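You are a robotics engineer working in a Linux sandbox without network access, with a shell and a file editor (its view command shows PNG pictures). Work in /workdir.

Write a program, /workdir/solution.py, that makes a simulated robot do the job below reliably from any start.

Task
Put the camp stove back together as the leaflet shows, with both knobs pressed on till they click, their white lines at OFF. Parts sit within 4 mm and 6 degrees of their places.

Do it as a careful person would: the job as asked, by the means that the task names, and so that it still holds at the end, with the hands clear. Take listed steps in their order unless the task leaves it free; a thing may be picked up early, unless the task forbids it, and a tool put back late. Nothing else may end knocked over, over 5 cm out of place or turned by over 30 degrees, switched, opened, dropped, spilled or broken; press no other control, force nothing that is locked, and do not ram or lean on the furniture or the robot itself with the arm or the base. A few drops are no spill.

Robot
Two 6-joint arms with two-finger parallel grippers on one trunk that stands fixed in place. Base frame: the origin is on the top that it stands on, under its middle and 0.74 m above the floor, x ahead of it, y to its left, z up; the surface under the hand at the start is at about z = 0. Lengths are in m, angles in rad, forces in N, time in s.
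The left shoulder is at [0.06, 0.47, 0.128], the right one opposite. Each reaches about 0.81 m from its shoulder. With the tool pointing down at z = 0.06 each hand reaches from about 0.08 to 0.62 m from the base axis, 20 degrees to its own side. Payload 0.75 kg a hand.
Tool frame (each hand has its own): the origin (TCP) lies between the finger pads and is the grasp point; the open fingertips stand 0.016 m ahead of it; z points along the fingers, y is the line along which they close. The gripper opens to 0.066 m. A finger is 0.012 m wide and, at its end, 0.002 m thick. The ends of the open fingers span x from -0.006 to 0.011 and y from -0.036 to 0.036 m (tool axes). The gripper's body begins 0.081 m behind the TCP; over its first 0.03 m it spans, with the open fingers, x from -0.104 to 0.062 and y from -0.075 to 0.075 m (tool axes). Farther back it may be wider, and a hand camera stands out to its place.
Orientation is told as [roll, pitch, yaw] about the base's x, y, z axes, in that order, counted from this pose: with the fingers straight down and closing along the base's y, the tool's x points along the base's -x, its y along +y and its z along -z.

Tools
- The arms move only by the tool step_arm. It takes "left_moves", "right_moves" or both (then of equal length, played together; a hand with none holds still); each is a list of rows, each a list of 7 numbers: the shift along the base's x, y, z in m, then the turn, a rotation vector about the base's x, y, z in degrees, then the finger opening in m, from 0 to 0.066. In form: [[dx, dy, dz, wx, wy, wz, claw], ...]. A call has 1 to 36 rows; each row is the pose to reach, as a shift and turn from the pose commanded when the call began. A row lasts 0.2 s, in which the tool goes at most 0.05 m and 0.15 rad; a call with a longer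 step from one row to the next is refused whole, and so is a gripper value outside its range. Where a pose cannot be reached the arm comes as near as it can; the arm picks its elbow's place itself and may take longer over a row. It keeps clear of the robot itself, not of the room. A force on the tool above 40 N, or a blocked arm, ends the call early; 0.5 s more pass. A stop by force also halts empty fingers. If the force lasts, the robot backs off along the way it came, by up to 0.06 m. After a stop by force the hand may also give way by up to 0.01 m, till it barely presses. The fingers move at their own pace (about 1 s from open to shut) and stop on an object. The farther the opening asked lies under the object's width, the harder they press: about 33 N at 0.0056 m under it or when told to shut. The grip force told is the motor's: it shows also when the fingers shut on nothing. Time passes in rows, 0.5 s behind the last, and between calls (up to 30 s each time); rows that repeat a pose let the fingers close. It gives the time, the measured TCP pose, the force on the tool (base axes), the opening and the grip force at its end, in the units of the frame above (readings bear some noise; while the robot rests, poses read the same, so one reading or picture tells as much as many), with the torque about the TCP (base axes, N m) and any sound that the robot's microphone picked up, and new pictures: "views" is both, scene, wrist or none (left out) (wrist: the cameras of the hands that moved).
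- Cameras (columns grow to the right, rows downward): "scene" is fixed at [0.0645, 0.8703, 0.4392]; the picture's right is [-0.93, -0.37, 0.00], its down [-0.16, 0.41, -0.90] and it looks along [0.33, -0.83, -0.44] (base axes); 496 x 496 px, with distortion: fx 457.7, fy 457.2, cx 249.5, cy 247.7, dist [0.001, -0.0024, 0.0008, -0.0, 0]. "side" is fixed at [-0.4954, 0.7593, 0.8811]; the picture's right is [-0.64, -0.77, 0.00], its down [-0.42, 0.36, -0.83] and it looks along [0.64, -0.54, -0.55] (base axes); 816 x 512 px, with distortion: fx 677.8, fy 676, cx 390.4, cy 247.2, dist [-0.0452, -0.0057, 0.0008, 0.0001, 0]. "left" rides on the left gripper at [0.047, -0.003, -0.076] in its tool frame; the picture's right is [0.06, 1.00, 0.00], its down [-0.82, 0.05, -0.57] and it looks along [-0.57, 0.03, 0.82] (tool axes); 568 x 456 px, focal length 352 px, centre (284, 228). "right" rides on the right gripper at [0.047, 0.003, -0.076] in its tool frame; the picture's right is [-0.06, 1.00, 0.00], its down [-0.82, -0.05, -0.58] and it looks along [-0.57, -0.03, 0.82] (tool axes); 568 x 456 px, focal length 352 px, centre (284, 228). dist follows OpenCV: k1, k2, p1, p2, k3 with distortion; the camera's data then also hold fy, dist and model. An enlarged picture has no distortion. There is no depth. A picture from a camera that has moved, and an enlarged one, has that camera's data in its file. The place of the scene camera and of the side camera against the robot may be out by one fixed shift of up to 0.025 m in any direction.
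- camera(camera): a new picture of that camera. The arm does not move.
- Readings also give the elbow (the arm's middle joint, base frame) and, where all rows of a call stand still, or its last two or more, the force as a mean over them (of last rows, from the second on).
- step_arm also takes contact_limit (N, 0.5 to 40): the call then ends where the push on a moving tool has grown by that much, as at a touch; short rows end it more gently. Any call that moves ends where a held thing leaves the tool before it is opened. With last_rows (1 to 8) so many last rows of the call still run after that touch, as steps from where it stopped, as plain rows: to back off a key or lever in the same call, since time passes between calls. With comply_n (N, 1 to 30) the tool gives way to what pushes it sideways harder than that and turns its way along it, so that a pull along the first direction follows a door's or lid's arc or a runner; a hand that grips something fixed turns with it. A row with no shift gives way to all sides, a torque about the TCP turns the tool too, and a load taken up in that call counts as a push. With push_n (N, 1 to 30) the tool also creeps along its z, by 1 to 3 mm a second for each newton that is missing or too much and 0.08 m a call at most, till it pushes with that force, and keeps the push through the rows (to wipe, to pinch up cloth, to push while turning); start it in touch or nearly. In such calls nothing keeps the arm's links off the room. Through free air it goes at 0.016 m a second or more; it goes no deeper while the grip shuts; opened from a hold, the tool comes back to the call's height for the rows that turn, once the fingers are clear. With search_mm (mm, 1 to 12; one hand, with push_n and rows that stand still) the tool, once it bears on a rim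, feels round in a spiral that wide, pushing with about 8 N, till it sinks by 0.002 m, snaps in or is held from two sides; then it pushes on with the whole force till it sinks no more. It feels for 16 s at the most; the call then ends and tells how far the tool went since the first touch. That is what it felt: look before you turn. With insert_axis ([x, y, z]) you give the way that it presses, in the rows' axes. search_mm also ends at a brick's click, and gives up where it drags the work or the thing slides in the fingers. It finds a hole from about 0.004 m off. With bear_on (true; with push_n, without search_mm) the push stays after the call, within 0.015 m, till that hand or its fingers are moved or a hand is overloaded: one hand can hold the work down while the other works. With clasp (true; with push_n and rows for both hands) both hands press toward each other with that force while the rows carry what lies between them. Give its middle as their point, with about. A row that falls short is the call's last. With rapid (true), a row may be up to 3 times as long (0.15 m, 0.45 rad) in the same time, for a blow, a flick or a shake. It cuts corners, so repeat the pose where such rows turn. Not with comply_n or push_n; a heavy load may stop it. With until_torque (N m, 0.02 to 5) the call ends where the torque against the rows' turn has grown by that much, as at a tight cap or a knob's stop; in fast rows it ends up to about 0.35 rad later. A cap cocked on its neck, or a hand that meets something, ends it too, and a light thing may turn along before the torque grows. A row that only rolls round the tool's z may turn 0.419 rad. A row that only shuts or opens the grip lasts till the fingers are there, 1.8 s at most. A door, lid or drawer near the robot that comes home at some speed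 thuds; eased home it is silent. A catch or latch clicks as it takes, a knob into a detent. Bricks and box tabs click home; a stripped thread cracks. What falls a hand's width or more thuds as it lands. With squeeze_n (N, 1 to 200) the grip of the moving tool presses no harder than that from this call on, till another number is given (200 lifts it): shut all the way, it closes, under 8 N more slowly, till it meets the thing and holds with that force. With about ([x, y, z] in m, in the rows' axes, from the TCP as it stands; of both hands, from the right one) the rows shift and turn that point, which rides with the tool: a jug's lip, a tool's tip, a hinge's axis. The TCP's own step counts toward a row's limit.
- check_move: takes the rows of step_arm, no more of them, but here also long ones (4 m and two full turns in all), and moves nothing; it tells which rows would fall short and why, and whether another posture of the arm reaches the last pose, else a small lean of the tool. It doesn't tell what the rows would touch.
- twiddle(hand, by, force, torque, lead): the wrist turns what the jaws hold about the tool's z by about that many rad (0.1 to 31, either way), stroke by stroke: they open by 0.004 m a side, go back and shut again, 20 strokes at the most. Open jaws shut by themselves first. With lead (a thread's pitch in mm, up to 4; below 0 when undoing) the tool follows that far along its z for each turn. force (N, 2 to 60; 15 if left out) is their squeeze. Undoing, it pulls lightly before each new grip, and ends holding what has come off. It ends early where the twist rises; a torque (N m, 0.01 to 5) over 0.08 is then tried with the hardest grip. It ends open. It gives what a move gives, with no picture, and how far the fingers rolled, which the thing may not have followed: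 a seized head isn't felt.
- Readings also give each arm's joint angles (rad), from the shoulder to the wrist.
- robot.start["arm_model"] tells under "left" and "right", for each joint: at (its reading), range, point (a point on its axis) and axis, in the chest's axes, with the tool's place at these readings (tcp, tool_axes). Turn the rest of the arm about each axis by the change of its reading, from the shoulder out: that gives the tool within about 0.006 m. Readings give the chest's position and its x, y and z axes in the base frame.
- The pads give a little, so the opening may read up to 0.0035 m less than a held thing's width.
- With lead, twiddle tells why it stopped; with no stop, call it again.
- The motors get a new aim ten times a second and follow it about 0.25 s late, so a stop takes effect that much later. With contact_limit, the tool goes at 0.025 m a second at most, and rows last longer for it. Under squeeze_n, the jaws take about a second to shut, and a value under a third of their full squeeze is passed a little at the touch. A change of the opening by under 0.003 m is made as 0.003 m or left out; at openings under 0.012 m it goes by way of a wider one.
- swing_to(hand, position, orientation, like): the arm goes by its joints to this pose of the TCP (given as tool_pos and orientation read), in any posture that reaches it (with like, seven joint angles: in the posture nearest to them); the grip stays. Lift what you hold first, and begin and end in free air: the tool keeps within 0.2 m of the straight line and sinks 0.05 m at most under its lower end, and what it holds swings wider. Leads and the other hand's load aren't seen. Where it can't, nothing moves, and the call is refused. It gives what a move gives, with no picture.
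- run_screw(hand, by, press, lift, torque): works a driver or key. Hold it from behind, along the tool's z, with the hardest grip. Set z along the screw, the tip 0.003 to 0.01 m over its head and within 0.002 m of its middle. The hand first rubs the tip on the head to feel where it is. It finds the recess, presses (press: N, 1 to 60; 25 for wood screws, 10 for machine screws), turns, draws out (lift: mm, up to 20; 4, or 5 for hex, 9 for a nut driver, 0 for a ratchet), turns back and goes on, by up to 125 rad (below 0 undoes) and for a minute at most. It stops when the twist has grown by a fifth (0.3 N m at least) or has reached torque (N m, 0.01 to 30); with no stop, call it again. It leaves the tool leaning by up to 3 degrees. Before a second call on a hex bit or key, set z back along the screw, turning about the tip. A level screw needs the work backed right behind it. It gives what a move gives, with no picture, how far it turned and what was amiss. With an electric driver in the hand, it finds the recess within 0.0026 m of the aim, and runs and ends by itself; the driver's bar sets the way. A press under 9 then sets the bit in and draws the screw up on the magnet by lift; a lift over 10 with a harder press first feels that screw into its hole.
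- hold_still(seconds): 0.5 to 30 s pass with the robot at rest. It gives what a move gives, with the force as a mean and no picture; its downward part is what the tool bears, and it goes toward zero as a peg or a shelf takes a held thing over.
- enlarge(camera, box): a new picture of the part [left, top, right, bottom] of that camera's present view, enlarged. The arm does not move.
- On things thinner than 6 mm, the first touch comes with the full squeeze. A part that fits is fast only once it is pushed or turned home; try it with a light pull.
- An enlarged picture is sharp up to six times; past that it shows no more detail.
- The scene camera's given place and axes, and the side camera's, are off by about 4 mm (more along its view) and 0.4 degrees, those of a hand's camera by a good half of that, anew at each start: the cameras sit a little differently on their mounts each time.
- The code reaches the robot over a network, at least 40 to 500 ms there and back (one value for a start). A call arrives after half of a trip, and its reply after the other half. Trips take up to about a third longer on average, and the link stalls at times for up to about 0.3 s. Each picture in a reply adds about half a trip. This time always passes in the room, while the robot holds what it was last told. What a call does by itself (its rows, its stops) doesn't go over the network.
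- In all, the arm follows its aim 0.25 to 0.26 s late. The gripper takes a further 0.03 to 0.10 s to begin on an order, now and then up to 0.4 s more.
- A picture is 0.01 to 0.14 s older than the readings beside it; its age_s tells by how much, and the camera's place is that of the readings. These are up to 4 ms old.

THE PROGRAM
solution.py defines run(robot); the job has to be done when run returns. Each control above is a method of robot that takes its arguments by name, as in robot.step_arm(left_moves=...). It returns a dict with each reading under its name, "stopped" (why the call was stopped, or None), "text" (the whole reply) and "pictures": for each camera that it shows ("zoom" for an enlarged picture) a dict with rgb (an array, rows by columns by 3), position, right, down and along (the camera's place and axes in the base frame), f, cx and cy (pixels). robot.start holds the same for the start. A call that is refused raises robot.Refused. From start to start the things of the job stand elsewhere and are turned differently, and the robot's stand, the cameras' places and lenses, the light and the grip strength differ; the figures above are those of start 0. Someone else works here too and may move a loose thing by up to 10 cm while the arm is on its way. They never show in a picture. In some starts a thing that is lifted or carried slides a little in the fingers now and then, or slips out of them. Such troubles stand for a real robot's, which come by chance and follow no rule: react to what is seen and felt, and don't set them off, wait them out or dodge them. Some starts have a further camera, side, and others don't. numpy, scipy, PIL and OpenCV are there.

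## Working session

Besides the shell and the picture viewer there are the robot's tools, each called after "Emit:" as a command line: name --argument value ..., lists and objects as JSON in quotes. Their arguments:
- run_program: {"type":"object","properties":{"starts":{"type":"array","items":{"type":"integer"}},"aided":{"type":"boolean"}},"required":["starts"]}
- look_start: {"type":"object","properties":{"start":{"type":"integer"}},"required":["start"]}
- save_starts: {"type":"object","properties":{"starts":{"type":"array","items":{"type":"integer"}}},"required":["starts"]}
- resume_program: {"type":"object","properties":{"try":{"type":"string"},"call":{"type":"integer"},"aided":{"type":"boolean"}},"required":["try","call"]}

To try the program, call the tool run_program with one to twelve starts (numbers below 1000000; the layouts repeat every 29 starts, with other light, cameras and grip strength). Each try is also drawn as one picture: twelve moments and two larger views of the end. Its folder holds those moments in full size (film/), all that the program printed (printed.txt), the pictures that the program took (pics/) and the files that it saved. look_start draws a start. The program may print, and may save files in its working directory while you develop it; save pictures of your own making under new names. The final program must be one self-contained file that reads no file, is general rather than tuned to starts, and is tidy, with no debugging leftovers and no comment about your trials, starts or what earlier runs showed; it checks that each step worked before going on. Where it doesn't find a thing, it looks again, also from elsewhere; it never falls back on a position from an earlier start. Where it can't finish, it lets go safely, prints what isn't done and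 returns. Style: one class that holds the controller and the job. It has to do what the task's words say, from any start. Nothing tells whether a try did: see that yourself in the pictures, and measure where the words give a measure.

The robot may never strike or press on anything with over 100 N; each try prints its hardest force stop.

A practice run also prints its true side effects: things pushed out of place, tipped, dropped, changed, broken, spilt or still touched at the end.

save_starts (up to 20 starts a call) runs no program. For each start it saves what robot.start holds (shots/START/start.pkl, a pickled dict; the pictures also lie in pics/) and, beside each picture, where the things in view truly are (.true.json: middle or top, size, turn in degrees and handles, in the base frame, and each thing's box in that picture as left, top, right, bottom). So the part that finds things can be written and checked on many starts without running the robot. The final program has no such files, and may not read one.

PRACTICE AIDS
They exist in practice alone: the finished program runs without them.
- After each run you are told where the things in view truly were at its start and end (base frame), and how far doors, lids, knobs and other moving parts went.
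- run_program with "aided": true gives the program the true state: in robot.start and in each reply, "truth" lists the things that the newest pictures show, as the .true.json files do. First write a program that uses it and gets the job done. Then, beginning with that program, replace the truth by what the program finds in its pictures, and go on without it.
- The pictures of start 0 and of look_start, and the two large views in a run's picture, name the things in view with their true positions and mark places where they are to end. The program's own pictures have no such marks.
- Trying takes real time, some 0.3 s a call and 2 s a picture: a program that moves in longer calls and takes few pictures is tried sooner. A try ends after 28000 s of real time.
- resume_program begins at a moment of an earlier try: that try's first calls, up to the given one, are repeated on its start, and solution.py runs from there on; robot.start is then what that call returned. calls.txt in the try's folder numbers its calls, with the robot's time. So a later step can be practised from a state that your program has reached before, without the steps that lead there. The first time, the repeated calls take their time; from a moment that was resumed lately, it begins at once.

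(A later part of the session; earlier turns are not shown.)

```bash
cd /workdir && cat src/p3.py
```

```text
# ---------------------------------------------------------------- searching pictures for the parts

GRID, CELLS, RIM = 2 * MM, 340, 56


def circle(radius, height, weight, count=24):
    """Probes (x, y, z, weight) round a circle; a weight of None asks for an edge that runs along it."""
    return [(radius * np.cos(a), radius * np.sin(a), height, (weight or np.exp(-2j * a)) / count)
            for a in np.linspace(0, 2 * np.pi, count, endpoint=False)]


def even(points, weight):
    return [(*p, weight / len(points)) for p in points]


def trait(name, rgb):
    """How much each pixel of a view from above has a colour; for 'edge', its edge as a vector of twice the angle."""
    r, g, b = np.moveaxis(rgb, 2, 0) + 8
    if name == 'edge':
        dx, dy = (cv2.Sobel(np.log(rgb + 8), cv2.CV_32F, *axis) / 8 for axis in ((1, 0), (0, 1)))
        dx, dy = (dx ** 2 - dy ** 2).mean(2), 2 * (dx * dy).mean(2)
        size = np.hypot(dx, dy) + 0.025 ** 2
        return cv2.GaussianBlur(dx / size, (0, 0), 0.6) + 1j * cv2.GaussianBlur(dy / size, (0, 0), 0.6)
    if name == 'dark':
        return np.clip(2.2 - 2.6 * g / cv2.morphologyEx(g, cv2.MORPH_CLOSE, np.ones((41, 41))), 0, 1)
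    if name == 'red':
        return np.clip(r / np.maximum(g, b) - 1.6, 0, 1)
    if name == 'yellow':
        return np.clip(2.5 * (np.minimum(r, g) / b - 1.2), 0, 1)
    return np.clip(3 * (g / r - 1.38), 0, 1)


def view_from_above(views, name, corner, height):
    """A trait of the pictures, laid out on a level grid; each place is taken from the nearest pictures of it."""
    size = CELLS + 2 * RIM
    cells = np.array([[GRID, 0, corner[0]], [0, GRID, corner[1]], [0, 0, height], [0, 0, 1]])
    v, u = np.mgrid[:size, :size].astype(np.float32)
    total, weights = 0, 1e-9
    for pic, cam in views:
        H = np.array([[pic.f, 0, pic.centre[0]], [0, pic.f, pic.centre[1]], [0, 0, 1]]) @ inv(cam)[:3] @ cells
        image, seen = (cv2.warpPerspective(source, H, (size, size), flags=cv2.WARP_INVERSE_MAP | cv2.INTER_LINEAR)
                       for source in (pic.smooth, 1 - pic.hidden))
        x, y, z = ((cam[:3, 3] - cells[:3, 2]) / GRID).astype(np.float32)
        weight = cv2.erode(seen, np.ones((3, 3))) * (H[2, 0] * u + H[2, 1] * v + H[2, 2] > 0.03)
        weight = weight * (z ** 2 / ((u - x) ** 2 + (v - y) ** 2 + z ** 2)) ** 6
        total, weights = total + weight * trait(name, image), weights + weight
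    return total / weights


def part_guesses(views, part, middle, level, allowed):
    """Upright poses near middle at which a part on that level would look most like what the pictures show."""
    corner = middle - (CELLS / 2 + RIM) * GRID
    places = corner + GRID * (np.mgrid[:CELLS, :CELLS][::-1].transpose(1, 2, 0) + RIM)
    guesses = []
    for name, probes in part.traits.items():
        layers = {z: view_from_above(views, name, corner, level + z * MM) for z in {probe[2] for probe in probes}}
        scores = np.zeros((len(part.headings), CELLS, CELLS), np.float32)
        for score, angle in zip(scores, part.headings):
            for x, y, z, weight in probes:
                at = (x + 1j * y) * np.exp(1j * angle) * MM / GRID
                u, v = round(at.real) + RIM, round(at.imag) + RIM
                score += (weight * layers[z][v:v + CELLS, u:u + CELLS]).real
        best = scores.max(0) * allowed(places)
        for _ in range(3):
            v, u = np.unravel_index(best.argmax(), best.shape)
            if best[v, u] > 0.15:
                guesses.append(shift(*places[v, u], level) @ spin(z=part.headings[scores[:, v, u].argmax()]))
            best[norm(places - places[v, u], axis=2) < 0.03] = 0
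    return guesses


def colours(views, T, points):
    """The colours that the pictures show at points (mm) of a thing at T."""
    found = [np.zeros((0, 3))]
    for pic, cam in views:
        Q = apply(inv(cam) @ T, np.array(points)[:, :3].real * MM)
        u, v = project(pic, Q[unhidden(pic, Q)]).round().astype(int).T
        found.append(pic.smooth[v, u])
    return np.vstack(found)


def coloured(views, part, T):
    """Whether the pictures show a part's own colour, if it has one, where it would be at T."""
    for name in part.traits.keys() & {'red', 'yellow', 'green'}:
        found = colours(views, T, [probe for probe in part.traits[name] if probe[3] > 0])
        return len(found) > 0 and trait(name, found[None]).mean() > 0.3
    return True


def shown(view, part, T):
    """The share of a part at T that falls on the usable part of a view."""
    return unhidden(view[0], apply(inv(view[1]) @ T, part.points)).mean()


def grip(point, width, opening, about=0, firm=True):
    """A way to hold a part at a point: what the fingers close on there and what they come with (mm).

    hold(lean) is the tool's pose on the part, leaning about the line on which the fingers close; the point is mirrored
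    where the hand would else lean over the part's middle. A grip that isn't firm enough to put the part in serves to
    stand it where it can be taken better, and may come from any side."""
    def hold(lean):
        x, y, z = np.multiply(point, MM)
        return (shift(x if lean >= 0 else -x, y, z) @ spin(z=about * DEG) @ DOWN @ spin(y=lean)
                @ shift(*-PAD) @ shift(z=-4 * MM * np.sin(abs(lean))))
    leans = sorted(range(-30, 31, 10) if firm else range(-135, 136, 15), key=abs)
    return Rec(hold=hold, leans=np.array(leans) * DEG, width=width * MM, opening=opening * MM, firm=firm)


def kind(name, shape, place, seat, entry, grips, turns, traits, headings=(0,), small=False, hover=0, sure=0.62):
    """A kind of part.

    place is where it belongs on the left half of the stove, seat how high, and entry how far above that it first
    meets something (mm). turns is the number of headings at which it looks the same. traits tells how it is
    recognised, and sure above which merit a fit is trusted. A small part may lie tilted, and may land any way up
    if it falls."""
    points = cloud(shape)
    knocks = tipped((45, 8), (90, 12), (135, 8), (160, 6), (180, 1)) if small else tipped((12, 8), (25, 12))
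    return Rec(name=name, shape=shape, place=place, seat=seat * MM, entry=entry * MM, hover=max(hover, entry + 30) * MM,
               grips=grips, turns=np.arange(turns) * 2 * np.pi / turns, traits=traits, headings=np.array(headings) * DEG,
               small=small, sure=sure, knocks=knocks, points=points, radius=points[:, 0].max(), height=points[:, 2].max(),
               bulk=[block(*np.c_[points.min(0), points.max(0)] / MM)])


LENGTHS = (-60, -45, -30, -15, 15, 30, 45, 60)
PARTS = [
    kind('drip ring', DRIP_RING, BURNER, seat=0, entry=10, turns=24, sure=0.4,
         grips=[grip((0, s * 57.8, 11), 4.5, 22) for s in SIDES],
         traits={'edge': circle(59.5, 18, None, 48) + circle(17, 2, None)}),
    kind('burner base', BASE, BURNER, seat=10, entry=12, turns=24, small=True,
         grips=[grip((0, 0, 11), 48, 66), grip((0, 0, 9), 48, 66, firm=False)],
         traits={'edge': circle(23.6, 19, None) + circle(18.5, 19, None) + circle(7, 13, None, 12)}),
    kind('flame ring', FLAME_RING, BURNER, seat=23, entry=6, turns=24, small=True,
         grips=[grip((0, 0, 12), 54, 66), grip((0, 0, 10), 54, 66, firm=False)],
         traits={'yellow': circle(20, 17, 1) + circle(36, 17, -1), 'edge': circle(26.6, 17, None) + circle(14, 17, None)}),
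    kind('burner disc', DISC, BURNER, seat=34, entry=6, turns=24, small=True,
         grips=[grip((0, 0, 11), 57, 66), grip((0, 0, 9), 57, 66, firm=False)],
         traits={'dark': circle(22, 13, 0.6) + circle(8, 13, 0.4, 8) + circle(36, 13, -1)}),
    kind('pan support', SUPPORT, BURNER, seat=0, entry=6, turns=4, headings=range(-45, 45, 5),
         grips=[grip((15, 0, 60), 5.8, 28)], hover=62, sure=0.4,
         traits={'dark': even([p for a in LENGTHS for b, z in ((-LEG, 54), (0, 63), (LEG, 54)) for p in ((a, b, z), (b, a, z))], 1)
                 + even([p for a in (-33, 33) for b in (-80, -52, -14, 14, 52, 80) for p in ((a, b, 54), (b, a, 54))], -1)}),
    kind('knob', KNOB, SPINDLE, seat=0, entry=12, turns=1, small=True, hover=60,
         grips=[grip((0, 0, 17), 11.2, 28, a) for a in (0, 180)]
         + [grip((0, 0, 8), 35.8, 52, a, firm=False) for a in range(0, 360, 30)],
         traits={'red': circle(13, 13, 0.7, 12) + circle(5, 13, 0.3, 6) + circle(30, 13, -1)}),
    kind('wind shield', SHIELD, SLOT, seat=0, entry=35, turns=2, headings=range(0, 180, 6),
         grips=[grip((0, 0, 77), 3, 28)],
         traits={'green': even([(x, 0, z) for x in (-76, -50, -25, 0, 25, 50, 76) for z in (40, 84)], 1)
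                 + even([(x, 0, 106) for x in (-70, -35, 0, 35, 70)] + [(x, 0, z) for x in (-95, 95) for z in (40, 84)], -1)}),
]


def merit(fit):
    """From 0 to 1, how well a fitted shape explains the pictures."""
    return min(fit.count / (fit.total + 25), fit.support + 0.1)


def fit_part(views, part, T, thorough=False):
    """Fits a part that stands at about T. With thorough, it may as well have been knocked any way."""
    doubt = spread(10, 6) if part.small or thorough else spread((4, 1.5, 4) if part.shape is SHIELD else (1.5, 1.5, 4), 6)
    close = norm((views[0][1] - T)[:3, 3]) < 0.2 + part.radius
    reaches = (18, 12, 5, 3) if close else (9, 5, 3)

    def best_of(starts, reaches):
        fits = [fit_shape(views, part.shape, T, doubt, reaches, step=2.5 * MM) for T in starts]
        return max(fits, key=lambda fit: merit(fit) - min(0.1 * tilt(fit.T), 0.05))

    pivot = shift(z=part.height - 10 * MM)
    level = shift(*(T @ pivot)[:3, 3]) @ spin(z=heading(T))
    tips = tipped((0, 1), (20, 6)) * part.small + part.knocks * thorough
    twists = np.arange(0, 180, 60 if part.shape is KNOB else 180) * DEG
    starts = [T] + [level @ A @ spin(z=twist) @ inv(pivot) for A in tips for twist in twists]
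    if part.shape is SHIELD:
        starts += [T @ shift(z=z) @ spin(x=s * 4 * DEG) @ shift(z=-z) for s in SIDES for z in (0, part.height)]
    best = best_of(starts, reaches)
    if part.shape is KNOB:
        best = best_of([best.T @ spin(z=angle * DEG) for angle in range(0, 360, 20)], (7, 4, 3))
    for _ in range(5 * thorough):
        if not 0.15 < merit(best) < 0.6:
            break
        jolts = [s * x for x in np.diag([10 * DEG] * 3 + [0.2 * part.radius] * 3) for s in SIDES]
        before, best = best, best_of([nudge(best.T @ pivot, x) @ inv(pivot) for x in jolts], reaches)
        if merit(best) < merit(before) + 0.01:
            best = before
            break
    fits = [best]
    if part.small and (close or thorough):
        over = best.T @ shift(z=part.height) @ spin(x=np.pi)
        fits += [best_of([over @ shift(z=z * MM) for z in (-12, -6, 0, 6, 12)], reaches)]
    fits = [fit_shape(views, part.shape, fit.T, doubt, (3, 2)) for fit in fits]
    return max(fits, key=lambda fit: fit.count - 0.3 * fit.total - 4 * (fit.T[:3, 2] @ T[:3, 2] < 0))


def fit_placed(views, part, T):
    """Fits a part that has been let go at T, where it is taken to be unless another pose fits clearly better."""
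    near, free = fit_shape(views, part.shape, T, spread(1, 1.5), (5, 3, 2)), fit_part(views, part, T)
    return free if merit(free) > merit(near) + 0.08 else near


def fit_face(view, part, T):
    """Fits a flat part in a view of its face, which tells well only how it lies within its own plane."""
    fit = fit_shape([view], part.shape, T, spread((0.3, 5, 0.3), (4, 3, 4)), (16, 10, 5, 3, 2), step=1.0 * MM)
    moved = gap(T, fit.T)
    fit.T, fit.support = nudge(T, moved * (0, 1, 0, 1, 0, 1)), fit.support * (abs(moved[4]) < 7 * MM)
    return fit
```

```bash
cd /workdir && sed -n 1,400p src/p4.py
```

```text
# ---------------------------------------------------------------- the controller and the job

PLAY = np.array([3.5, 20, 9.5, 5.5, 5.7, 5.5]) / 1000  # how far each joint trails its command while it moves, rad
DROOP = 0.045  # how much lower the tool hangs for each metre of reach
OPEN = 0.066
OVER_ALL = 0.102  # the tool's height at which the fingers pass over any part that lies on the table
DOWNWARD = np.array([0, 0, -1.0])
ATTEMPTS = 6

# Lookouts: bearing (degrees outward), reach and height about an arm's foot, then the tool's lean and twist.
STOVE_LOOKOUTS = [(-55, 0.37, 0.24, 0, 30), (-48, 0.42, 0.22, 12, -25), (-58, 0.36, 0.2, -5, 0),
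                  (-45, 0.3, 0.27, 0, 0), (-65, 0.4, 0.25, 0, 20), (-35, 0.4, 0.25, 5, -20)]
TABLE_LOOKOUTS = [(-72, 0.25, 0.26, 26, 0), (-34, 0.26, 0.27, 22, 0), (-2, 0.25, 0.27, 24, 0), (-2, 0.42, 0.25, 12, 0),
                  (-17, 0.44, 0.24, 6, 12)]
MORE_LOOKOUTS = [(-45, 0.42, 0.25, 15, 0), (-70, 0.38, 0.25, 20, -30), (-20, 0.33, 0.25, 15, 0), (15, 0.3, 0.25, 20, 0),
                 (-55, 0.24, 0.22, 30, 0), (-10, 0.24, 0.22, 30, 0), (-8, 0.47, 0.21, 0, 0), (-25, 0.47, 0.22, 0, 0)]
PARKED = (-22, 0.33, 0.21, 0, 0)


class Setback(Exception):
    """A step didn't come off."""


class StoveAssembly:
    """Controls the two arms and does the job."""

    def __init__(self, robot):
        self.robot, self.reply = robot, robot.start
        self.arms = [self.new_arm('left', 1), self.new_arm('right', -1)]

    # ------------------------------------------------------------ the arms' state

    def new_arm(self, name, side):
        model = self.reply['arm_model'][name]
        chest = pose(np.transpose(self.reply['chest axes']), self.reply['chest position'])
        points = apply(chest, model['point'])[JOINTS]
        home = chest @ pose(Rotation.from_matrix(np.transpose(model['tool_axes'])).as_matrix(), model['tcp'])
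        arm = Rec(name=name, side=side, zero=np.array(model['at'])[JOINTS], limits=np.array(model['range'])[JOINTS].T,
                  points=points, axes=unit(np.array(model['axis'])[JOINTS] @ chest[:3, :3].T), home=home,
                  length=norm(points[2] - points[1]) + norm(points[4] - points[2]),
                  hand_length=norm(home[:3, 3] - points[4]), state=np.zeros(len(STATE_DOUBT)),
                  doubt=np.diag(STATE_DOUBT ** 2), lead=np.zeros(6), opening=OPEN, sightings=0,
                  held=None, clicked=False, last_seen=None, misled=[], loose={}, placed={})
        arm.limits[1, 0], arm.limits[:, 4] = WAIST_LIMIT, (WRIST_LIMIT, arm.limits[1, 4] - 0.06)
        self.read(arm)
        shot = self.reply['pictures'][name]
        axes = Rotation.from_matrix(np.c_[shot['right'], shot['down'], shot['along']]).as_matrix()
        arm.mount = inv(chain(arm, arm.q)[0]) @ pose(axes, shot['position'])
        arm.white_balance = np.float32(shot['rgb'].mean() / shot['rgb'].mean((0, 1)))
        return arm

    def read(self, arm):
        """Takes over the newest readings of an arm."""
        reading = lambda key: self.reply[f'{arm.name}_{key}']
        tool = pose(Rotation.from_euler('xyz', reading('orientation')).as_matrix(), reading('tool_pos')) @ DOWN
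        angles = np.array(reading('joint angles'))[JOINTS]
        q = joints_for(arm, tool, angles)
        arm.q = angles if q is None or abs(q - angles).max() > 0.02 else q
        arm.width = reading('gripper_width')

    def other(self, arm):
        return self.arms[arm is self.arms[0]]

    def tool(self, arm):
        return true_tool(arm, arm.q)

    def seat(self, arm, part, seen_by=None):
        """Where that arm's part belongs, by the calibration of the arm that looks at it."""
        return stove_pose((seen_by or arm).state) @ shift(part.place[0] * MM, arm.side * part.place[1] * MM, part.seat)

    # ------------------------------------------------------------ moving

    def commands(self, arm, path):
        """The poses to command, from the present one on, to lead the joints along a path, and the lead at its end.

        Each joint is commanded ahead by the play that its friction gives it."""
        def command(q):
            T = chain(arm, q)[0]
            return shift(z=DROOP * norm(T[:2, 3] - arm.points[0, :2])) @ T

        lead, last, poses = arm.lead, arm.q, [command(arm.q + arm.lead)]
        for q in path:
            lead, last, before = np.clip(lead + q - last, -PLAY, PLAY), q, poses[-1]
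            move = gap(before, command(q + lead))
            count = int(max(norm(move[:3]) / 0.147, norm(move[3:]) / 0.049)) + 1
            poses += [nudge(before, k / count * move) for k in range(1, count + 1)]
        return poses, lead

    def drive(self, paths, views='none', **options):
        """Leads arms along paths of joint readings, given as (arm, path)."""
        plans = [self.commands(arm, path) for arm, path in paths]
        count = max(len(poses) for poses, _ in plans)
        for first in range(0, count - 1, 36):
            moves = {}
            for (arm, _), (poses, _) in zip(paths, plans):
                start, *rest = (poses + poses[-1:] * count)[first:min(first + 37, count)]
                moves[f'{arm.name}_moves'] = [[*(T - start)[:3, 3].tolist(), *(turn_vector((T @ inv(start))[:3, :3]) / DEG).tolist(),
                                               float(arm.opening)] for T in rest]
            try:
                self.reply = self.robot.step_arm(**moves, views=views, **options)
            except self.robot.Refused as refusal:
                raise Setback(f'a move was refused: {refusal}')
            trouble = self.reply['stopped'] or next((key for key in self.reply if 'out of reach' in key), None)
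            for (arm, path), (_, lead) in zip(paths, plans):
                self.read(arm)
                left_over = np.clip(path[-1] + lead - arm.q, -PLAY, PLAY)
                arm.lead = np.zeros(6) if trouble else np.where(abs(lead) >= PLAY, lead, left_over)
                if arm.held and (arm.width < 1 * MM or 'left the tool' in (trouble or '')):
                    arm.last_seen, arm.held = self.tool(arm) @ arm.held.T, None
                    raise Setback('it slipped out of the fingers')
            if trouble and 'search_mm' not in options:
                raise Setback(trouble)

    def joints(self, arm, T, q=None):
        q = aim(arm, T, q)
        if q is None:
            raise Setback('a pose is out of reach')
        return q

    def straight(self, arm, goal):
        """The joint path on which the tool goes straight to goal."""
        start, path = self.tool(arm), [arm.q]
        move = gap(start, goal)
        count = int(max(norm(move[:3]) / 0.11, norm(move[3:]) / 0.015)) + 1
        for share in np.arange(1, count + 1) / count:
            path.append(self.joints(arm, nudge(start, share * move), path[-1]))
        return path[1:]

    def sweep(self, arm, q, end):
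        """The path on which the joints go evenly from q to end, the tool sinking no lower than on a straight line."""
        poses = [true_tool(arm, q + share * (end - q)) for share in np.linspace(0, 1, 7)]
        moves = np.array([gap(a, b) for a, b in zip(poses, poses[1:])])
        count = int(6 * max(norm(moves[:, :3], axis=1).max() / 0.135, norm(moves[:, 3:], axis=1).max() / 0.044)) + 1
        path = []
        for share in np.r_[np.arange(0.5, count), count] / count:
            angles = q + share * (end - q)
            T = true_tool(arm, angles)
            sag = (1 - share) * poses[0][2, 3] + share * poses[-1][2, 3] - T[2, 3]
            raised = aim(arm, shift(z=sag) @ T, angles) if sag > MM else None
            path.append(angles if raised is None else raised)
        return path

    def within_reach(self, arm, T):
        """The pose T, drawn toward the arm's foot or away from it as far as the arm needs."""
        outward, outline = np.r_[unit(T[:2, 3] - arm.points[0, :2]), 0], cloud(hand(OPEN))
        for _ in range(60):
            if stretch(arm, T) > arm.length - 22 * MM:
                T = shift(*-3 * MM * outward) @ T
            elif self.own_room(arm, T, outline) < 10 * MM:
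                T = shift(*3 * MM * outward) @ T
            else:
                break
        return T

    def raised(self, arm, q, height, inward=0):
        """The joints with the tool drawn inward and brought up to a height, or as near to it as they can."""
        T = true_tool(arm, q)
        T = shift(*-inward * unit(T[:2, 3] - arm.points[0, :2])) @ T
        for rise in [*np.arange(height - T[2, 3], MM, -0.02), 0]:
            higher = aim(arm, self.within_reach(arm, shift(z=rise) @ T), q)
            if higher is not None:
                return higher
        return q

    def route(self, arm, goal):
        """A joint path to goal, over whatever stands in the way."""
        end = self.joints(arm, goal)
        if not arm.sightings:
            return self.sweep(arm, arm.q, end)
        room = self.room(arm)
        ends = [true_tool(arm, q) for q in (arm.q, end)]
        at_ends = [room(T) - 2 * MM for T in ends]

        def spare(T):
            """The room left at T beyond what is needed, which is less only close to a tight end."""
            return room(T) - min(22 * MM, *(least + 0.3 * norm((T - E)[:3, 3]) for least, E in zip(at_ends, ends)))

        low, high = sorted(T[2, 3] for T in ends)
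        ways = [(height, inward) for height in [low, *(high + np.arange(0, 0.15, 0.025))] for inward in (0, 0.06, 0.12)]
        routes = []
        for height, inward in sorted(ways, key=lambda way: way[0] + 0.7 * way[1]):
            up, down = (q if T[2, 3] >= height else self.raised(arm, q, height) for q, T in zip((arm.q, end), ends))
            middle = [self.raised(arm, (up + down) / 2, height, inward)] if inward else []
            stops = [arm.q, up, *middle, down, end]
            legs = [self.sweep(arm, a, b) for a, b in zip(stops, stops[1:]) if abs(a - b).max() > 0.002]
            path = [q for leg in legs for q in leg] or [end]
            routes.append((min(spare(true_tool(arm, q)) for q in path), path))
            if routes[-1][0] >= 0:
                break
        return max(routes, key=lambda route: route[0])[1]

    def travel(self, *goals):
        """Brings arms, given as (arm, tool pose), to their goals."""
        self.drive([(arm, self.route(arm, goal)) for arm, goal in goals])

    def glide(self, arm, goal):
        self.drive([(arm, self.straight(arm, goal))])

    def step(self, arm, point, move, rot):
        """Shifts a point that rides with the tool by a small move, and turns the tool toward the orientation rot.

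        Joints that would first have to take up their play are spared where a slight lean does as well."""
        riding = lambda x: true_tool(arm, arm.q + x) @ shift(*point)
        now, before = riding(0), arm.q
        error, J = gap(now, pose(rot, now[:3, 3] + move)), slopes(now, riding, 6)
        weights = np.repeat([0.015 * (1 + (norm(error[:3]) / DEG) ** 4), 1], 3) ** 2
        change = np.linalg.solve(J, error)
        for _ in range(2):
            slack = 1.5 * (PLAY - np.sign(change) * arm.lead)
            change = np.linalg.solve(J.T * weights @ J + np.diag(slack ** 2), J.T * weights @ error)
        self.drive([(arm, [before + change])])
        arm.lead = np.where(abs(arm.q - before) > 0.004, np.sign(arm.q - before) * PLAY, arm.lead)

    def approach(self, arm, goal, point, way):
        """Brings the tool to goal along a direction, in ever shorter steps that each take out the sideways error of a
        point that rides with it. Returns how far that point is left short, and how far aside."""
        def errors():
            error = apply(goal, point) - apply(self.tool(arm), point)
            return error @ way, error - (error @ way) * way

        ahead, aside = errors()
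        allowance = max(ahead, 0) + 20 * MM
        for _ in range(16):
            if ahead < 1 * MM and (norm(aside) < 1 * MM or ahead < -2 * MM) or allowance < 0:
                break
            stride = ahead / np.ceil(ahead / np.clip(0.5 * ahead, 4.5 * MM, 25 * MM)) if ahead > 1 * MM else 0
            self.step(arm, point, aside + stride * way, goal[:3, :3])
            (ahead, aside), allowance = errors(), allowance - max(stride, norm(aside))
        return ahead, norm(aside)

    def set_fingers(self, arm, opening):
        arm.opening = opening
        self.drive([(arm, [arm.q])])

    def let_go(self, arm):
        """Opens the fingers a little, draws them back from the thing and lifts the hand."""
        arm.held = None
        self.set_fingers(arm, min(OPEN, arm.width + 15 * MM))
        if self.tool(arm)[2, 3] < 0.19:
            self.glide(arm, self.within_reach(arm, self.tool(arm) @ shift(z=-0.035)))
        arm.opening = OPEN
        self.drive([(arm, self.sweep(arm, arm.q, self.raised(arm, arm.q, min(self.tool(arm)[2, 3] + 0.04, 0.24))))])

    def lookout(self, arm, bearing, reach, height, lean, twist):
        """The tool's pose for a lookout; it leans less where the wrist can't bend so far."""
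        foot = shift(*arm.points[0, :2]) @ spin(z=arm.side * bearing * DEG)
        upright = foot @ shift(reach, 0, height) @ spin(z=arm.side * twist * DEG) @ DOWN
        poses = [self.within_reach(arm, upright @ spin(y=(lean - less) * DEG)) for less in (0, 4, 8, 12, 16)]
        return next((T for T in poses if aim(arm, T) is not None), poses[-1])

    def lookout_at(self, arm, point, distance, lean):
        """A tool pose from which the camera has a point well in view."""
        bearing = np.arctan2(*(point - arm.points[0])[1::-1])
        bearing = arm.side * max(arm.side * bearing, -70 * DEG)
        return self.within_reach(arm, shift(*point) @ spin(z=bearing) @ DOWN @ spin(y=lean * DEG) @ shift(z=-distance))

    def park(self, *arms):
        self.travel(*[(arm, self.lookout(arm, *PARKED)) for arm in arms])

    # ------------------------------------------------------------ keeping clear

    def own_room(self, arm, T, outline):
        """How far the hand is from the arm's foot, and the upper arm from the walls, with the tool at T."""
        foot = distance(FOOT, apply(T, outline) - (*arm.points[0, :2], 0))
        if not arm.sightings:
            return foot
        return min(foot, distance(WALLS, apply(inv(stove_pose(arm.state)), [elbow_corner(arm, T)])) - 55 * MM)

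    def room(self, arm, opening=None, without=None):
        """A function that tells how far the hand, with what it holds, is from other things at a tool pose."""
        stove, held = stove_pose(arm.state), arm.held
        things = [apply(item.T, item.part.points) for item in arm.loose.values() if item is not without]
        things += [apply(self.seat(owner, part, arm), part.points) for owner in self.arms for part in owner.placed.values()]
        things = np.vstack(things + [apply(stove, cloud(POSTS + JETS + SPINDLES))])
        solids = hand(arm.width if opening is None else opening)
        outline = np.vstack([cloud(solids)] + ([apply(held.T, held.part.points)] if held else []))

        def clearance(T):
            near = apply(inv(T), things[norm(things - T[:3, 3], axis=1) < 0.22])
            gaps = [distance(solids, near), distance(FIXTURES, apply(inv(stove) @ T, outline)), self.own_room(arm, T, outline)]
            if held:
                gaps.append(distance(held.part.bulk, apply(inv(held.T), near)))
            return min(gaps)
        return clearance

    # ------------------------------------------------------------ seeing the stove

    def picture(self, arm, hide_fingers=True):
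        shot = self.reply['pictures'][arm.name]
        hidden = np.ones(shot['rgb'].shape[:2], np.uint8)
        hidden[4:-4, 4:-4] = 0
        pic = Rec(smooth=cv2.GaussianBlur(shot['rgb'] * arm.white_balance, (0, 0), 0.7), hidden=hidden, q=arm.q,
                  f=shot['f'], centre=np.array([shot['cx'], shot['cy']]) - 0.5)
        return covered(pic, [(fingers(arm.width), inv(arm.mount))], 5) if hide_fingers else pic

    def look(self, *arms):
        """New pictures from the hands' cameras."""
        self.drive([(arm, [arm.q]) for arm in arms], views='wrist')
        return [self.picture(arm) for arm in arms]

    def camera(self, arm, pic):
        return true_tool(arm, pic.q) @ arm.mount

    def views(self, arm, pictures):
        return [(pic, self.camera(arm, pic)) for pic in pictures]

    def locate_camera(self, arm):
        """Finds where the camera sits on the hand from the outline of the open fingers."""
        fit = fit_shape([(self.picture(arm, False), arm.mount)], fingers(arm.width)[:2], np.eye(4), spread(0.12, 5),
                        (30, 20, 12, 6, 3, 2), step=0.7 * MM)
        if fit.support > 0.5:
            arm.mount = inv(fit.T) @ arm.mount
        return fit.support > 0.5

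    def expect(self, arm, pic):
        """The stove's pose in a picture by the arm's calibration, its covariance, and its slopes by the state."""
        seen = lambda x: inv(true_tool(arm, pic.q, arm.state + x) @ arm.mount) @ stove_pose(arm.state + x)
        J = slopes(seen(0), seen, len(arm.state))
        return seen(0), J @ arm.doubt @ J.T + J[:, HAND] @ spread(0.06, 0.2) @ J[:, HAND].T, J

    def learn(self, arm, pic, T):
        """Updates the arm's calibration on a picture that shows the stove at about T in the camera's frame."""
        arm.doubt = arm.doubt + np.diag(STATE_DRIFT ** 2)
        expected, doubt, J = self.expect(arm, pic)
        fit = fit_shape([(pic, np.eye(4))], STOVE, T, doubt, (3, 2), expected)
        gain = arm.doubt @ J.T @ inv(doubt)
        arm.state, arm.doubt = arm.state + gain @ gap(expected, fit.T), arm.doubt - gain @ (doubt - fit.doubt) @ gain.T

    def sight_stove(self, arm, pic):
        """Refines the calibration on what the picture shows of the stove, which may have been pushed a little.
        Tells whether it was seen."""
        things = [(part.shape, self.seat(owner, part, arm)) for owner in self.arms for part in owner.placed.values()]
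        things += [(owner.held.part.shape, self.shared(arm, owner) @ self.tool(owner) @ owner.held.T)
                   for owner in self.arms if owner.held]
        pic = covered(pic, [(shape, inv(self.camera(arm, pic)) @ T) for shape, T in things])
        views, (expected, doubt, _) = [(pic, np.eye(4))], self.expect(arm, pic)
        fit = fit_shape(views, STOVE, expected, doubt, (10, 6, 3, 2))
        if fit.count < 0.65 * fit.total:
            pushed = fit_shape(views, STOVE, expected, doubt + spread((0, 0, 1.5), (8, 8, 0)), (24, 12, 6, 3, 2))
            if pushed.count > max(1.25 * fit.count, 0.5 * pushed.total, 50):
                fit = pushed
                for one in self.arms:
                    one.doubt[PLACE, PLACE] += np.diag([8 * MM, 8 * MM, 1.5 * DEG]) ** 2
        if fit.count < 0.5 * fit.total + 5:
            return False
        self.learn(arm, pic, fit.T)
        return True

    def shared(self, arm, owner):
        """Takes poses by the calibration of owner to those by that of arm, by way of the stove."""
        return stove_pose(arm.state) @ inv(stove_pose(owner.state))

    def find_stove(self, arm, pic):
        """Looks for the stove anywhere in the picture and calibrates on it."""
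        views, cam = [(pic, np.eye(4))], self.camera(arm, pic)
        fits = [fit_shape(views, STOVE, T, spread(2, 8), (10, 6, 3, 2)) for T in stove_guesses(pic, cam)]
        best = max(fits, key=lambda fit: fit.count * fit.support, default=None)
        if not best or best.support < 0.45 or best.count < 100:
            return False
        place = (cam @ best.T)[:2, 3]
        if not arm.sightings or norm(place - arm.state[PLACE][:2]) > 0.05:
            arm.doubt[PLACE], arm.doubt[:, PLACE] = 0, 0
            arm.doubt[PLACE, PLACE] = np.diag(STATE_DOUBT[PLACE] ** 2)
            arm.state[PLACE], arm.sightings = (*place, 0), 0
        self.learn(arm, pic, best.T)
        arm.sightings += 1
        return True

    def calibrate(self):
        """Finds the stove, and learns from several views of it where each hand really is."""
        unsure = [arm for arm in self.arms if not self.locate_camera(arm)]
        for number, view in enumerate(STOVE_LOOKOUTS, 1):
            self.travel(*[(arm, self.lookout(arm, *view)) for arm in self.arms])
            for arm, pic in zip(self.arms, self.look(*self.arms)):
                if any(arm is one for one in unsure) and self.locate_camera(arm):
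                    unsure = [one for one in unsure if one is not arm]
                if not self.find_stove(arm, pic) and arm.sightings:
                    arm.sightings += self.sight_stove(arm, pic)
            if number >= 3 and all(arm.sightings >= 3 for arm in self.arms):
                return
        if not all(arm.sightings for arm in self.arms):
            raise Setback('the stove was not found')

    # ------------------------------------------------------------ seeing the parts

    def search(self, arm, part, views, lost=False):
        """Looks for a part in views of the arm's half of the work; notes it and tells whether it was seen.

        A part that is lost may also lie on the stove, and any way up."""
        stove, known = inv(stove_pose(arm.state)), arm.loose.get(part.name)
        levels = [6 * MM] + [PLATE_HEIGHT + height * MM for height in {3, 16, 30, part.seat / MM} if lost]

        def allowed(places, level):
            x, y = np.moveaxis(places @ stove[:2, :2].T + stove[:2, 3], -1, 0)
            borne = (abs(x) < 0.135) & (abs(y) < 0.215) if level > 0.05 else (x < -0.14) | (abs(y) > 0.222)
            reach = norm(places - arm.points[0, :2], axis=-1)
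            off_robot = (reach > 0.1) & (norm(places, axis=-1) > 0.13)
            near = norm(places - known.T[:2, 3], axis=-1) < 0.13 if known else True
            return borne & near & off_robot & (reach < 0.66) & (y * arm.side > -0.05) & (abs(y) < 0.65) & (x < 0.37)
```

```bash
cd /workdir && sed -n 400,790p src/p4.py
```

```text
            return borne & near & off_robot & (reach < 0.66) & (y * arm.side > -0.05) & (abs(y) < 0.65) & (x < 0.37)

        def fit_at(group, T, thorough=False):
            group = sorted(group, key=lambda view: -shown(view, part, T) ** 2 / norm((view[1] - T)[:3, 3]))[:2]
            fit = fit_part(group, part, T, thorough)
            misled = sum(norm(fit.T[:2, 3] - place) < 15 * MM for place in arm.misled)
            taken = any(norm((fit.T - item.T)[:2, 3]) < 25 * MM for item in arm.loose.values() if item is not known)
            fit.count *= misled < 2 and (lost or not taken) and coloured(group, part, fit.T)
            return fit

        fits = [fit_at(views, T) for T in (arm.last_seen, self.seat(arm, part)) if T is not None and lost]
        middle = arm.points[0, :2] + (0.27, -0.13 * arm.side)
        for group in [views] + [[view] for view in views if len(views) > 1]:
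            for level in levels:
                for T in part_guesses(group, part, middle, level, lambda places: allowed(places, level)):
                    fit = fit_at(group, T)
                    if allowed(fit.T[:2, 3], level):
                        fits.append(fit)
                        if merit(fit) > 0.62:
                            break
            fits.sort(key=merit, reverse=True)
            if lost and fits and merit(fits[0]) < 0.62:
                fits = [fit_at(views, fit.T, True) for fit in fits[:4]]
            best = max(fits, key=merit, default=None)
            if best and merit(best) > 0.5:
                arm.loose[part.name] = Rec(part=part, T=best.T)
                return True
        return False

    def survey(self):
        """Looks over the table on both sides and notes where the parts lie."""
        pictures = []
        for view in TABLE_LOOKOUTS:
            self.travel(*[(arm, self.lookout(arm, *view)) for arm in self.arms])
            pictures.append(self.look(*self.arms))
        for arm, own in zip(self.arms, zip(*pictures)):
            for pic in own:
                self.sight_stove(arm, pic)
            for part in PARTS:
                self.search(arm, part, self.views(arm, own))

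    def locate(self, arm, part):
        """The part as last seen. If it is lost, the arm looks for it round that place and then all over its side."""
        if part.name in arm.loose:
            return arm.loose[part.name]
        goals = [self.lookout(arm, *view) for view in TABLE_LOOKOUTS + MORE_LOOKOUTS]
        if arm.last_seen is not None:
            place = arm.last_seen[:2, 3]
            goals.sort(key=lambda T: norm(apply(T, (-0.05, 0, 0.23))[:2] - place))
            goals.insert(0, self.lookout_at(arm, np.r_[place - 0.05 * unit(place - arm.points[0, :2]), 0], 0.23, 0))
        arm.opening, room = OPEN, self.room(arm, OPEN)
        for goal in (T for T in goals if room(T) > 15 * MM and aim(arm, T) is not None):
            self.travel((arm, goal))
            pic, = self.look(arm)
            self.sight_stove(arm, pic)
            if self.search(arm, part, self.views(arm, [pic]), lost=True):
                return arm.loose[part.name]
        arm.misled = []
        raise Setback('it is nowhere to be seen')

    def forget(self, arm, item):
        arm.last_seen = arm.loose.pop(item.part.name).T

    def inspect(self, arm, item):
        """Looks from above at a part and at what lies round it, for any of it may have been moved."""
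        views, part = self.views(arm, self.look(arm)), item.part
        fit = fit_part(views, part, item.T)
        if merit(fit) < part.sure:
            fit = fit_part(views, part, item.T, True)
        if merit(fit) > 0.4:
            item.T = fit.T
        else:
            self.forget(arm, item)
            arm.misled.append(item.T[:2, 3])
            self.search(arm, part, views, lost=True)
        for other in [other for other in arm.loose.values() if other.part is not part]:
            if merit(fit_part(views, other.part, other.T)) > 0.4 or self.search(arm, other.part, views):
                continue
            if other.part.shape is SUPPORT and shown(views[0], other.part, other.T) > 0.3:
                self.forget(arm, other)
                self.locate(arm, other.part)
                raise Setback('something next to it was moved')
        if merit(fit) <= 0.4:
            raise Setback('it is not where it was')

    def refit(self, arm, item):
        """Measures a part from close by."""
        part = item.part
        fit = fit_part(self.views(arm, self.look(arm)), part, item.T)
        if len(part.turns) > 4:
            fit.T = fit.T @ spin(z=-heading(inv(item.T) @ fit.T))
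        if merit(fit) < (0.2 if part.shape is SHIELD else 0.4) or norm(gap(item.T, fit.T)[:3]) > 20 * DEG:
            self.forget(arm, item)
            raise Setback('it is not where it was')
        item.T = fit.T

    def stove_views(self, arm, watchers):
        """New views from the watching arms, calibrated on the stove and given in the frame of arm."""
        views = []
        for watcher, pic in zip(watchers, self.look(*watchers)):
            self.sight_stove(watcher, pic)
            if watcher is not arm:
                things = [(part.shape, self.seat(owner, part, watcher)) for owner in self.arms for part in owner.placed.values()]
                things.append((hand(arm.width), self.shared(watcher, arm) @ self.tool(arm)))
                pic = covered(pic, [(shape, inv(self.camera(watcher, pic)) @ T) for shape, T in things])
            views.append((pic, self.shared(arm, watcher) @ self.camera(watcher, pic)))
        return views

    def measure_held(self, arm, watchers):
        """Measures how the part sits in the fingers, where it may have slid or swung between the pads."""
        held, views = arm.held, self.stove_views(arm, watchers)
        views = [(pic, inv(self.tool(arm)) @ cam) for pic, cam in views]
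        slid = lambda x: nudge(shift(*PAD), x) @ shift(*-PAD) @ held.T
        J = slopes(held.T, slid, 6)
        doubt = J @ spread((1.5, 5, 1.5), (4, 0.7, 4)) @ J.T
        fits = []
        for pitch, x, z in [(0, 0, 0), (0, 0, 6), (0, 6, 0), (0, -6, 0), (12, 0, 0), (-12, 0, 0), (24, 0, 0), (-24, 0, 0)]:
            T = slid(np.array([0, pitch * DEG, 0, x * MM, 0, z * MM]))
            fits.append(fit_face(views[1], held.part, T) if held.part.shape is SHIELD else
                        fit_shape(views, held.part.shape, T, doubt, (16, 10, 5, 3, 2), step=1.0 * MM))
            if merit(fits[-1]) > 0.65:
                break
        best = max(fits, key=merit)
        if merit(best) > 0.4:
            held.T = best.T
        if tilt(held.T @ held.plan.hold) > 22 * DEG:
            raise Setback('it has swung in the fingers')
        return merit(best) > 0.4

    def misfit(self, arm, item=None):
        """How far a loose part, or else the held one, is from its seat: sideways, upward, and by which angle."""
        part, T = (item.part, item.T) if item else (arm.held.part, self.tool(arm) @ arm.held.T)
        D = inv(self.seat(arm, part)) @ T
        askew = 0 if len(part.turns) > 4 else min(abs(np.angle(np.exp(1j * (heading(D) - part.turns)))))
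        return norm(apply(D, (0, 0, part.height / 2))[:2]), D[2, 3], max(tilt(D), askew)

    def seated(self, arm, item=None):
        aside, up, angle = self.misfit(arm, item)
        return aside < 3.2 * MM and -4 * MM < up < 2.5 * MM and angle < 4.5 * DEG

    # ------------------------------------------------------------ choosing a grasp

    def cheapest(self, arm, options, room):
        """The best of some options, each a cost, a key and the tool's poses for it, the one at the work first."""
        def strain(poses):
            T = poses[0]
            outward = unit(T[:2, 3] - arm.points[0, :2])
            spare = arm.length - max(stretch(arm, P) for P in poses)
            return (0.5 * np.arccos(np.clip(-unit(T[:2, 0]) @ outward, -1, 1)) ** 2 / np.pi + 2 * tilt(T @ DOWN) ** 2
                    + (3 * max(0, 1 - spare / 0.03) ** 2 if spare > 8 * MM and T[2, 2] < -0.4 else np.inf))

        best = np.inf, None
        for cost, key, poses in sorted(((cost + strain(poses), key, poses) for cost, key, poses in options), key=lambda o: o[0]):
            if cost >= best[0]:
                break
            cost += room(poses)
            if cost < best[0] and all(aim(arm, T) is not None for T in poses):
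                best = cost, key
        return best

    def pick_poses(self, part, T, hold):
        """The tool's poses to take a part: on it, just clear of it, looking at it, and with it lifted."""
        lowest = apply(T, part.points)[:, 2].min()
        grasp = shift(z=max(PLATE_HEIGHT - lowest, 0) if lowest > 0.04 else 0) @ T @ hold
        depth = (part.height - hold[2, 3] if hold[2, 2] < -0.8 else part.radius) + 16 * MM
        lift = max(0.04 - lowest, part.entry + 0.018)
        return grasp, grasp @ shift(z=-depth - 10 * MM), grasp @ shift(z=-depth - 0.045), shift(z=lift) @ grasp

    def place_poses(self, part, T, hold):
        """The tool's poses to put a part in: seated, hovering, and drawn back empty."""
        return T @ hold, shift(z=part.hover) @ T @ hold, T @ hold @ shift(z=-0.035)

    def rests(self, arm, part, hold, lean):
        """Ways to stand a part on the free spot of the plate, each a cost and a pose counted from the part's seat.

        Where the hand can't lean far enough to bring it upright, it is left on its edge, from which it tips over."""
        spot, ways = shift(*np.subtract(REST, part.place) * (MM, arm.side * MM), -part.seat), []
        for tip in {max(abs(lean) - most * DEG, 0) for most in (30, 45, 60)}:
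            T = spin(*-np.sign(lean) * tip * hold[:3, 1])
            edge = part.points[apply(T, part.points)[:, 2].argmin()]
            T = shift(*edge * (1, 1, 0) - apply(T, edge)) @ T
            if tip < 95 * DEG:
                ways += [(1.5 + tip + 4 * (tip > 80 * DEG), spot @ spin(z=angle * DEG) @ T) for angle in range(0, 360, 15)]
        return ways

    def plan(self, arm, item):
        """Chooses how to hold a part, so that the hand has room and reach both where it lies and where it goes."""
        part, seat = item.part, self.seat(arm, item.part)
        rooms = {opening: self.room(arm, opening, item) for opening in {style.opening for style in part.grips}}
        outlines = {opening: np.vstack([solid.corners for solid in hand(opening)]) for opening in rooms}
        lowest = apply(item.T, part.points)[:, 2].min()
        floor = PLATE_HEIGHT if lowest > 0.04 else min(lowest + 3 * MM, BOARD_HEIGHT)
        squeeze = lambda gap, wanted: 4 * max(0, 1 - gap / wanted) ** 2 + 20 * (gap < 0)

        def at_pick(poses):
            below = apply(poses[0], outlines[style.opening])[:, 2].min() - floor
            return squeeze(min(map(rooms[style.opening], poses)), 15 * MM) + squeeze(below, 5 * MM)

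        def at_seat(poses):
            return squeeze(min(map(rooms[style.opening], poses)) + 5 * MM, 12 * MM)

        turns = [(0, spin(z=angle)) for angle in part.turns]
        rocked = [(0.8, S @ spin(x=s * 3.5 * DEG)) for _, S in turns for s in SIDES if part.shape is SHIELD]
        stances = turns + [(cost, S) for cost, S in rocked if tilt(item.T @ S) < 5.5 * DEG]
        best = 20, None
        for style, lean in ((style, lean) for style in part.grips for lean in style.leans):
            hold, least = style.hold(lean), 3 * lean ** 2 if style.firm else 1.5
            if least >= best[0]:
                continue
            pick = self.cheapest(arm, [(cost, S, self.pick_poses(part, item.T @ S, hold)) for cost, S in stances], at_pick)
            if least + pick[0] < best[0]:
                targets = [(least, S) for _, S in turns] if style.firm else self.rests(arm, part, hold, lean)
                place = self.cheapest(arm, [(cost, S, self.place_poses(part, seat @ S, hold)) for cost, S in targets], at_seat)
                if pick[0] + place[0] < best[0]:
                    best = pick[0] + place[0], Rec(style=style, hold=hold, stance=pick[1], target=place[1])
        if not best[1]:
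            self.forget(arm, item)
            raise Setback('there is no room to take it')
        return best[1]

    # ------------------------------------------------------------ the steps

    def pick(self, arm, item):
        """Takes a part and lifts it."""
        part, arm.opening = item.part, OPEN
        poses = lambda: self.pick_poses(part, item.T @ plan.stance, plan.hold)
        if part.shape is SHIELD:
            self.travel((arm, self.lookout_at(arm, apply(item.T, (0, 0, part.height / 2)), 0.13, -25)))
        else:
            plan = self.plan(arm, item)
            above = poses()[2]
            self.travel((arm, self.within_reach(arm, shift(z=max(OVER_ALL - above[2, 3], 0)) @ above)))
        self.inspect(arm, item)
        plan = self.plan(arm, item)
        arm.opening = plan.style.opening
        if norm(gap(self.tool(arm), poses()[2])[:3]) > 20 * DEG:
            self.travel((arm, poses()[2]))
        self.glide(arm, poses()[1])
        self.refit(arm, item)
        grasp, _, _, lifted = poses()
        short, aside = self.approach(arm, grasp, PAD, grasp[:3, 2])
        if short > 4 * MM or aside > 4 * MM:
            raise Setback('the fingers were blocked')
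        self.set_fingers(arm, 0)
        if not max(plan.style.width - 4.5 * MM, 1 * MM) < arm.width < plan.style.width + 2 * MM:
            raise Setback('the fingers missed it')
        squared = nudge(plan.hold, gap(grasp, self.tool(arm)) * (0, 1, 0, 1, 0, 1))
        arm.held = Rec(part=part, T=inv(squared), plan=plan, origin=item.T @ plan.stance)
        arm.clicked &= part.shape is not KNOB
        del arm.loose[part.name]
        self.glide(arm, lifted)

    def sink(self, arm, goal):
        """Lowers the held part straight down to the height that it has with the tool at goal, letting it be guided."""
        depth = (self.tool(arm) - goal)[2, 3]
        count = int(np.ceil(depth / (7 * MM)))
        for _ in range(count):
            self.step(arm, arm.held.T[:3, 3], depth / count * DOWNWARD, self.tool(arm)[:3, :3])

    def press_on(self, arm):
        """Lets the held knob feel for its spindle, and presses it down till it clicks."""
        for force in (20, 30):
            self.drive([(arm, [arm.q] * 8)], push_n=force, search_mm=5, insert_axis=DOWNWARD.tolist())
            arm.clicked = any(sound in str(self.reply.get('heard')) for sound in ('snap', 'click'))
            if arm.clicked or not 0 < self.misfit(arm)[1] < 7 * MM:
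                break
        return arm.clicked

    def insert(self, arm, watchers, goal):
        """Lowers the hovering part into its seat; goal(height) is the tool's pose with the part that high above it."""
        held, part = arm.held, arm.held.part
        lower = lambda height: self.approach(arm, goal(height), held.T[:3, 3], DOWNWARD)
        measured = self.measure_held(arm, watchers)
        lower(part.entry + 10 * MM)
        if not (self.measure_held(arm, watchers) or measured) or lower(part.entry + 3 * MM)[1] > 1.8 * MM:
            return False
        if part.shape is KNOB:
            return self.press_on(arm)
        if part.shape is SHIELD:
            self.sink(arm, goal(part.entry - 9 * MM))
            self.measure_held(arm, watchers)
            _, up, angle = self.misfit(arm)
            if up > part.entry - 4 * MM or angle > 4 * DEG:
                return False
            lower(5 * MM)
        for depth in (1 * MM, 3 * MM):
            if self.misfit(arm)[1] > 1 * MM:
                self.sink(arm, goal(-depth))
        self.measure_held(arm, watchers)
        return self.seated(arm)

    def place(self, arm):
        """Carries the held part to the stove, puts it in, lets go and looks how it sits."""
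        held, part = arm.held, arm.held.part
        seat = lambda: self.seat(arm, part) @ held.plan.target
        if not held.plan.style.firm:
            self.set_down(arm, seat())
            return self.let_go(arm)
        goal = lambda height: shift(z=height) @ seat() @ inv(held.T)
        goals = [(arm, goal(part.hover))]
        if part.shape is SHIELD:
            across = stove_pose(self.other(arm).state) @ shift(SLOT[0] * MM, -0.06 * arm.side, 0.16)
            across = across @ spin(z=arm.side * np.pi / 2) @ DOWN @ spin(y=-20 * DEG)
            goals.append((self.other(arm), self.within_reach(self.other(arm), across)))
        watchers = [watcher for watcher, _ in goals]
        self.travel(*goals)
        for _ in range(4):
            if self.insert(arm, watchers, goal):
                break
            self.glide(arm, shift(z=goal(part.hover)[2, 3] - self.tool(arm)[2, 3]) @ self.tool(arm))
        else:
            raise Setback('it would not go into its seat')
        self.let_go(arm)
        arm.last_seen = seat()
        views = self.stove_views(arm, watchers)
        fit = fit_face(views[1], part, seat()) if part.shape is SHIELD else fit_placed(views, part, seat())
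        self.note('placed', gap(seat(), fit.T), merit(fit))
        if merit(fit) > 0.35:
            arm.loose[part.name] = Rec(part=part, T=fit.T)
        if len(watchers) > 1:
            self.park(self.other(arm))

    def set_down(self, arm, T):
        """Sets the held part down at T, with the hand turned as planned even if the part has swung."""
        held, part, arm.last_seen = arm.held, arm.held.part, T
        grasp = T @ held.plan.hold
        planned, now = apply(T, part.points), apply(grasp @ held.T, part.points)
        goal = shift(*(planned - now).mean(0)[:2], max(planned[:, 2].min() - now[:, 2].min(), -3 * MM)) @ grasp
        self.travel((arm, self.within_reach(arm, shift(z=part.entry + 0.03) @ goal)))
        self.glide(arm, shift(z=part.entry + 0.015) @ goal)
        self.approach(arm, goal, held.T[:3, 3], DOWNWARD)

    def put_back(self, arm):
        """Sets down what the hand holds where it was taken."""
        if arm.held:
            self.set_down(arm, arm.held.origin)
            arm.loose[arm.held.part.name] = Rec(part=arm.held.part, T=arm.held.origin)

    def recover(self, arm):
        """After a setback: sets down what the hand holds, and draws the hands clear. Each gets a second try."""
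        for action, one in [(self.put_back, arm), (self.let_go, arm), (self.park, self.other(arm))]:
            for _ in range(2):
                with suppress(Setback):
                    action(one)
                    break

    def install(self, arm, part):
        """Puts one part in its place, starting over till it is seen to sit there."""
        trouble, arm.misled = None, []
        for _ in range(2 * ATTEMPTS):
            try:
                item = self.locate(arm, part)
                if self.seated(arm, item) and (arm.clicked or part.shape is not KNOB):
                    arm.placed[part.name], arm.last_seen = arm.loose.pop(part.name).part, None
                    with suppress(Setback):
                        self.park(arm)
                    return
                self.pick(arm, item)
                self.place(arm)
                trouble = 'it does not sit right'
            except Setback as setback:
                trouble = setback
                self.recover(arm)
        raise Setback(f'{arm.name} {part.name}: {trouble}')

    def note(self, *args):
        pass

    def run(self):
        try:
            self.calibrate()
            self.survey()
            for part in PARTS:
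                for arm in self.arms:
                    self.install(arm, part)
        except Setback as setback:
            print('Stopped:', setback)
            for arm in self.arms:
                self.recover(arm)
        missing = [f'{arm.name} {part.name}' for part in PARTS for arm in self.arms if part.name not in arm.placed]
        print('Not done: ' + ', '.join(missing) if missing else 'The stove is assembled.')


def run(robot):
    StoveAssembly(robot).run()
```

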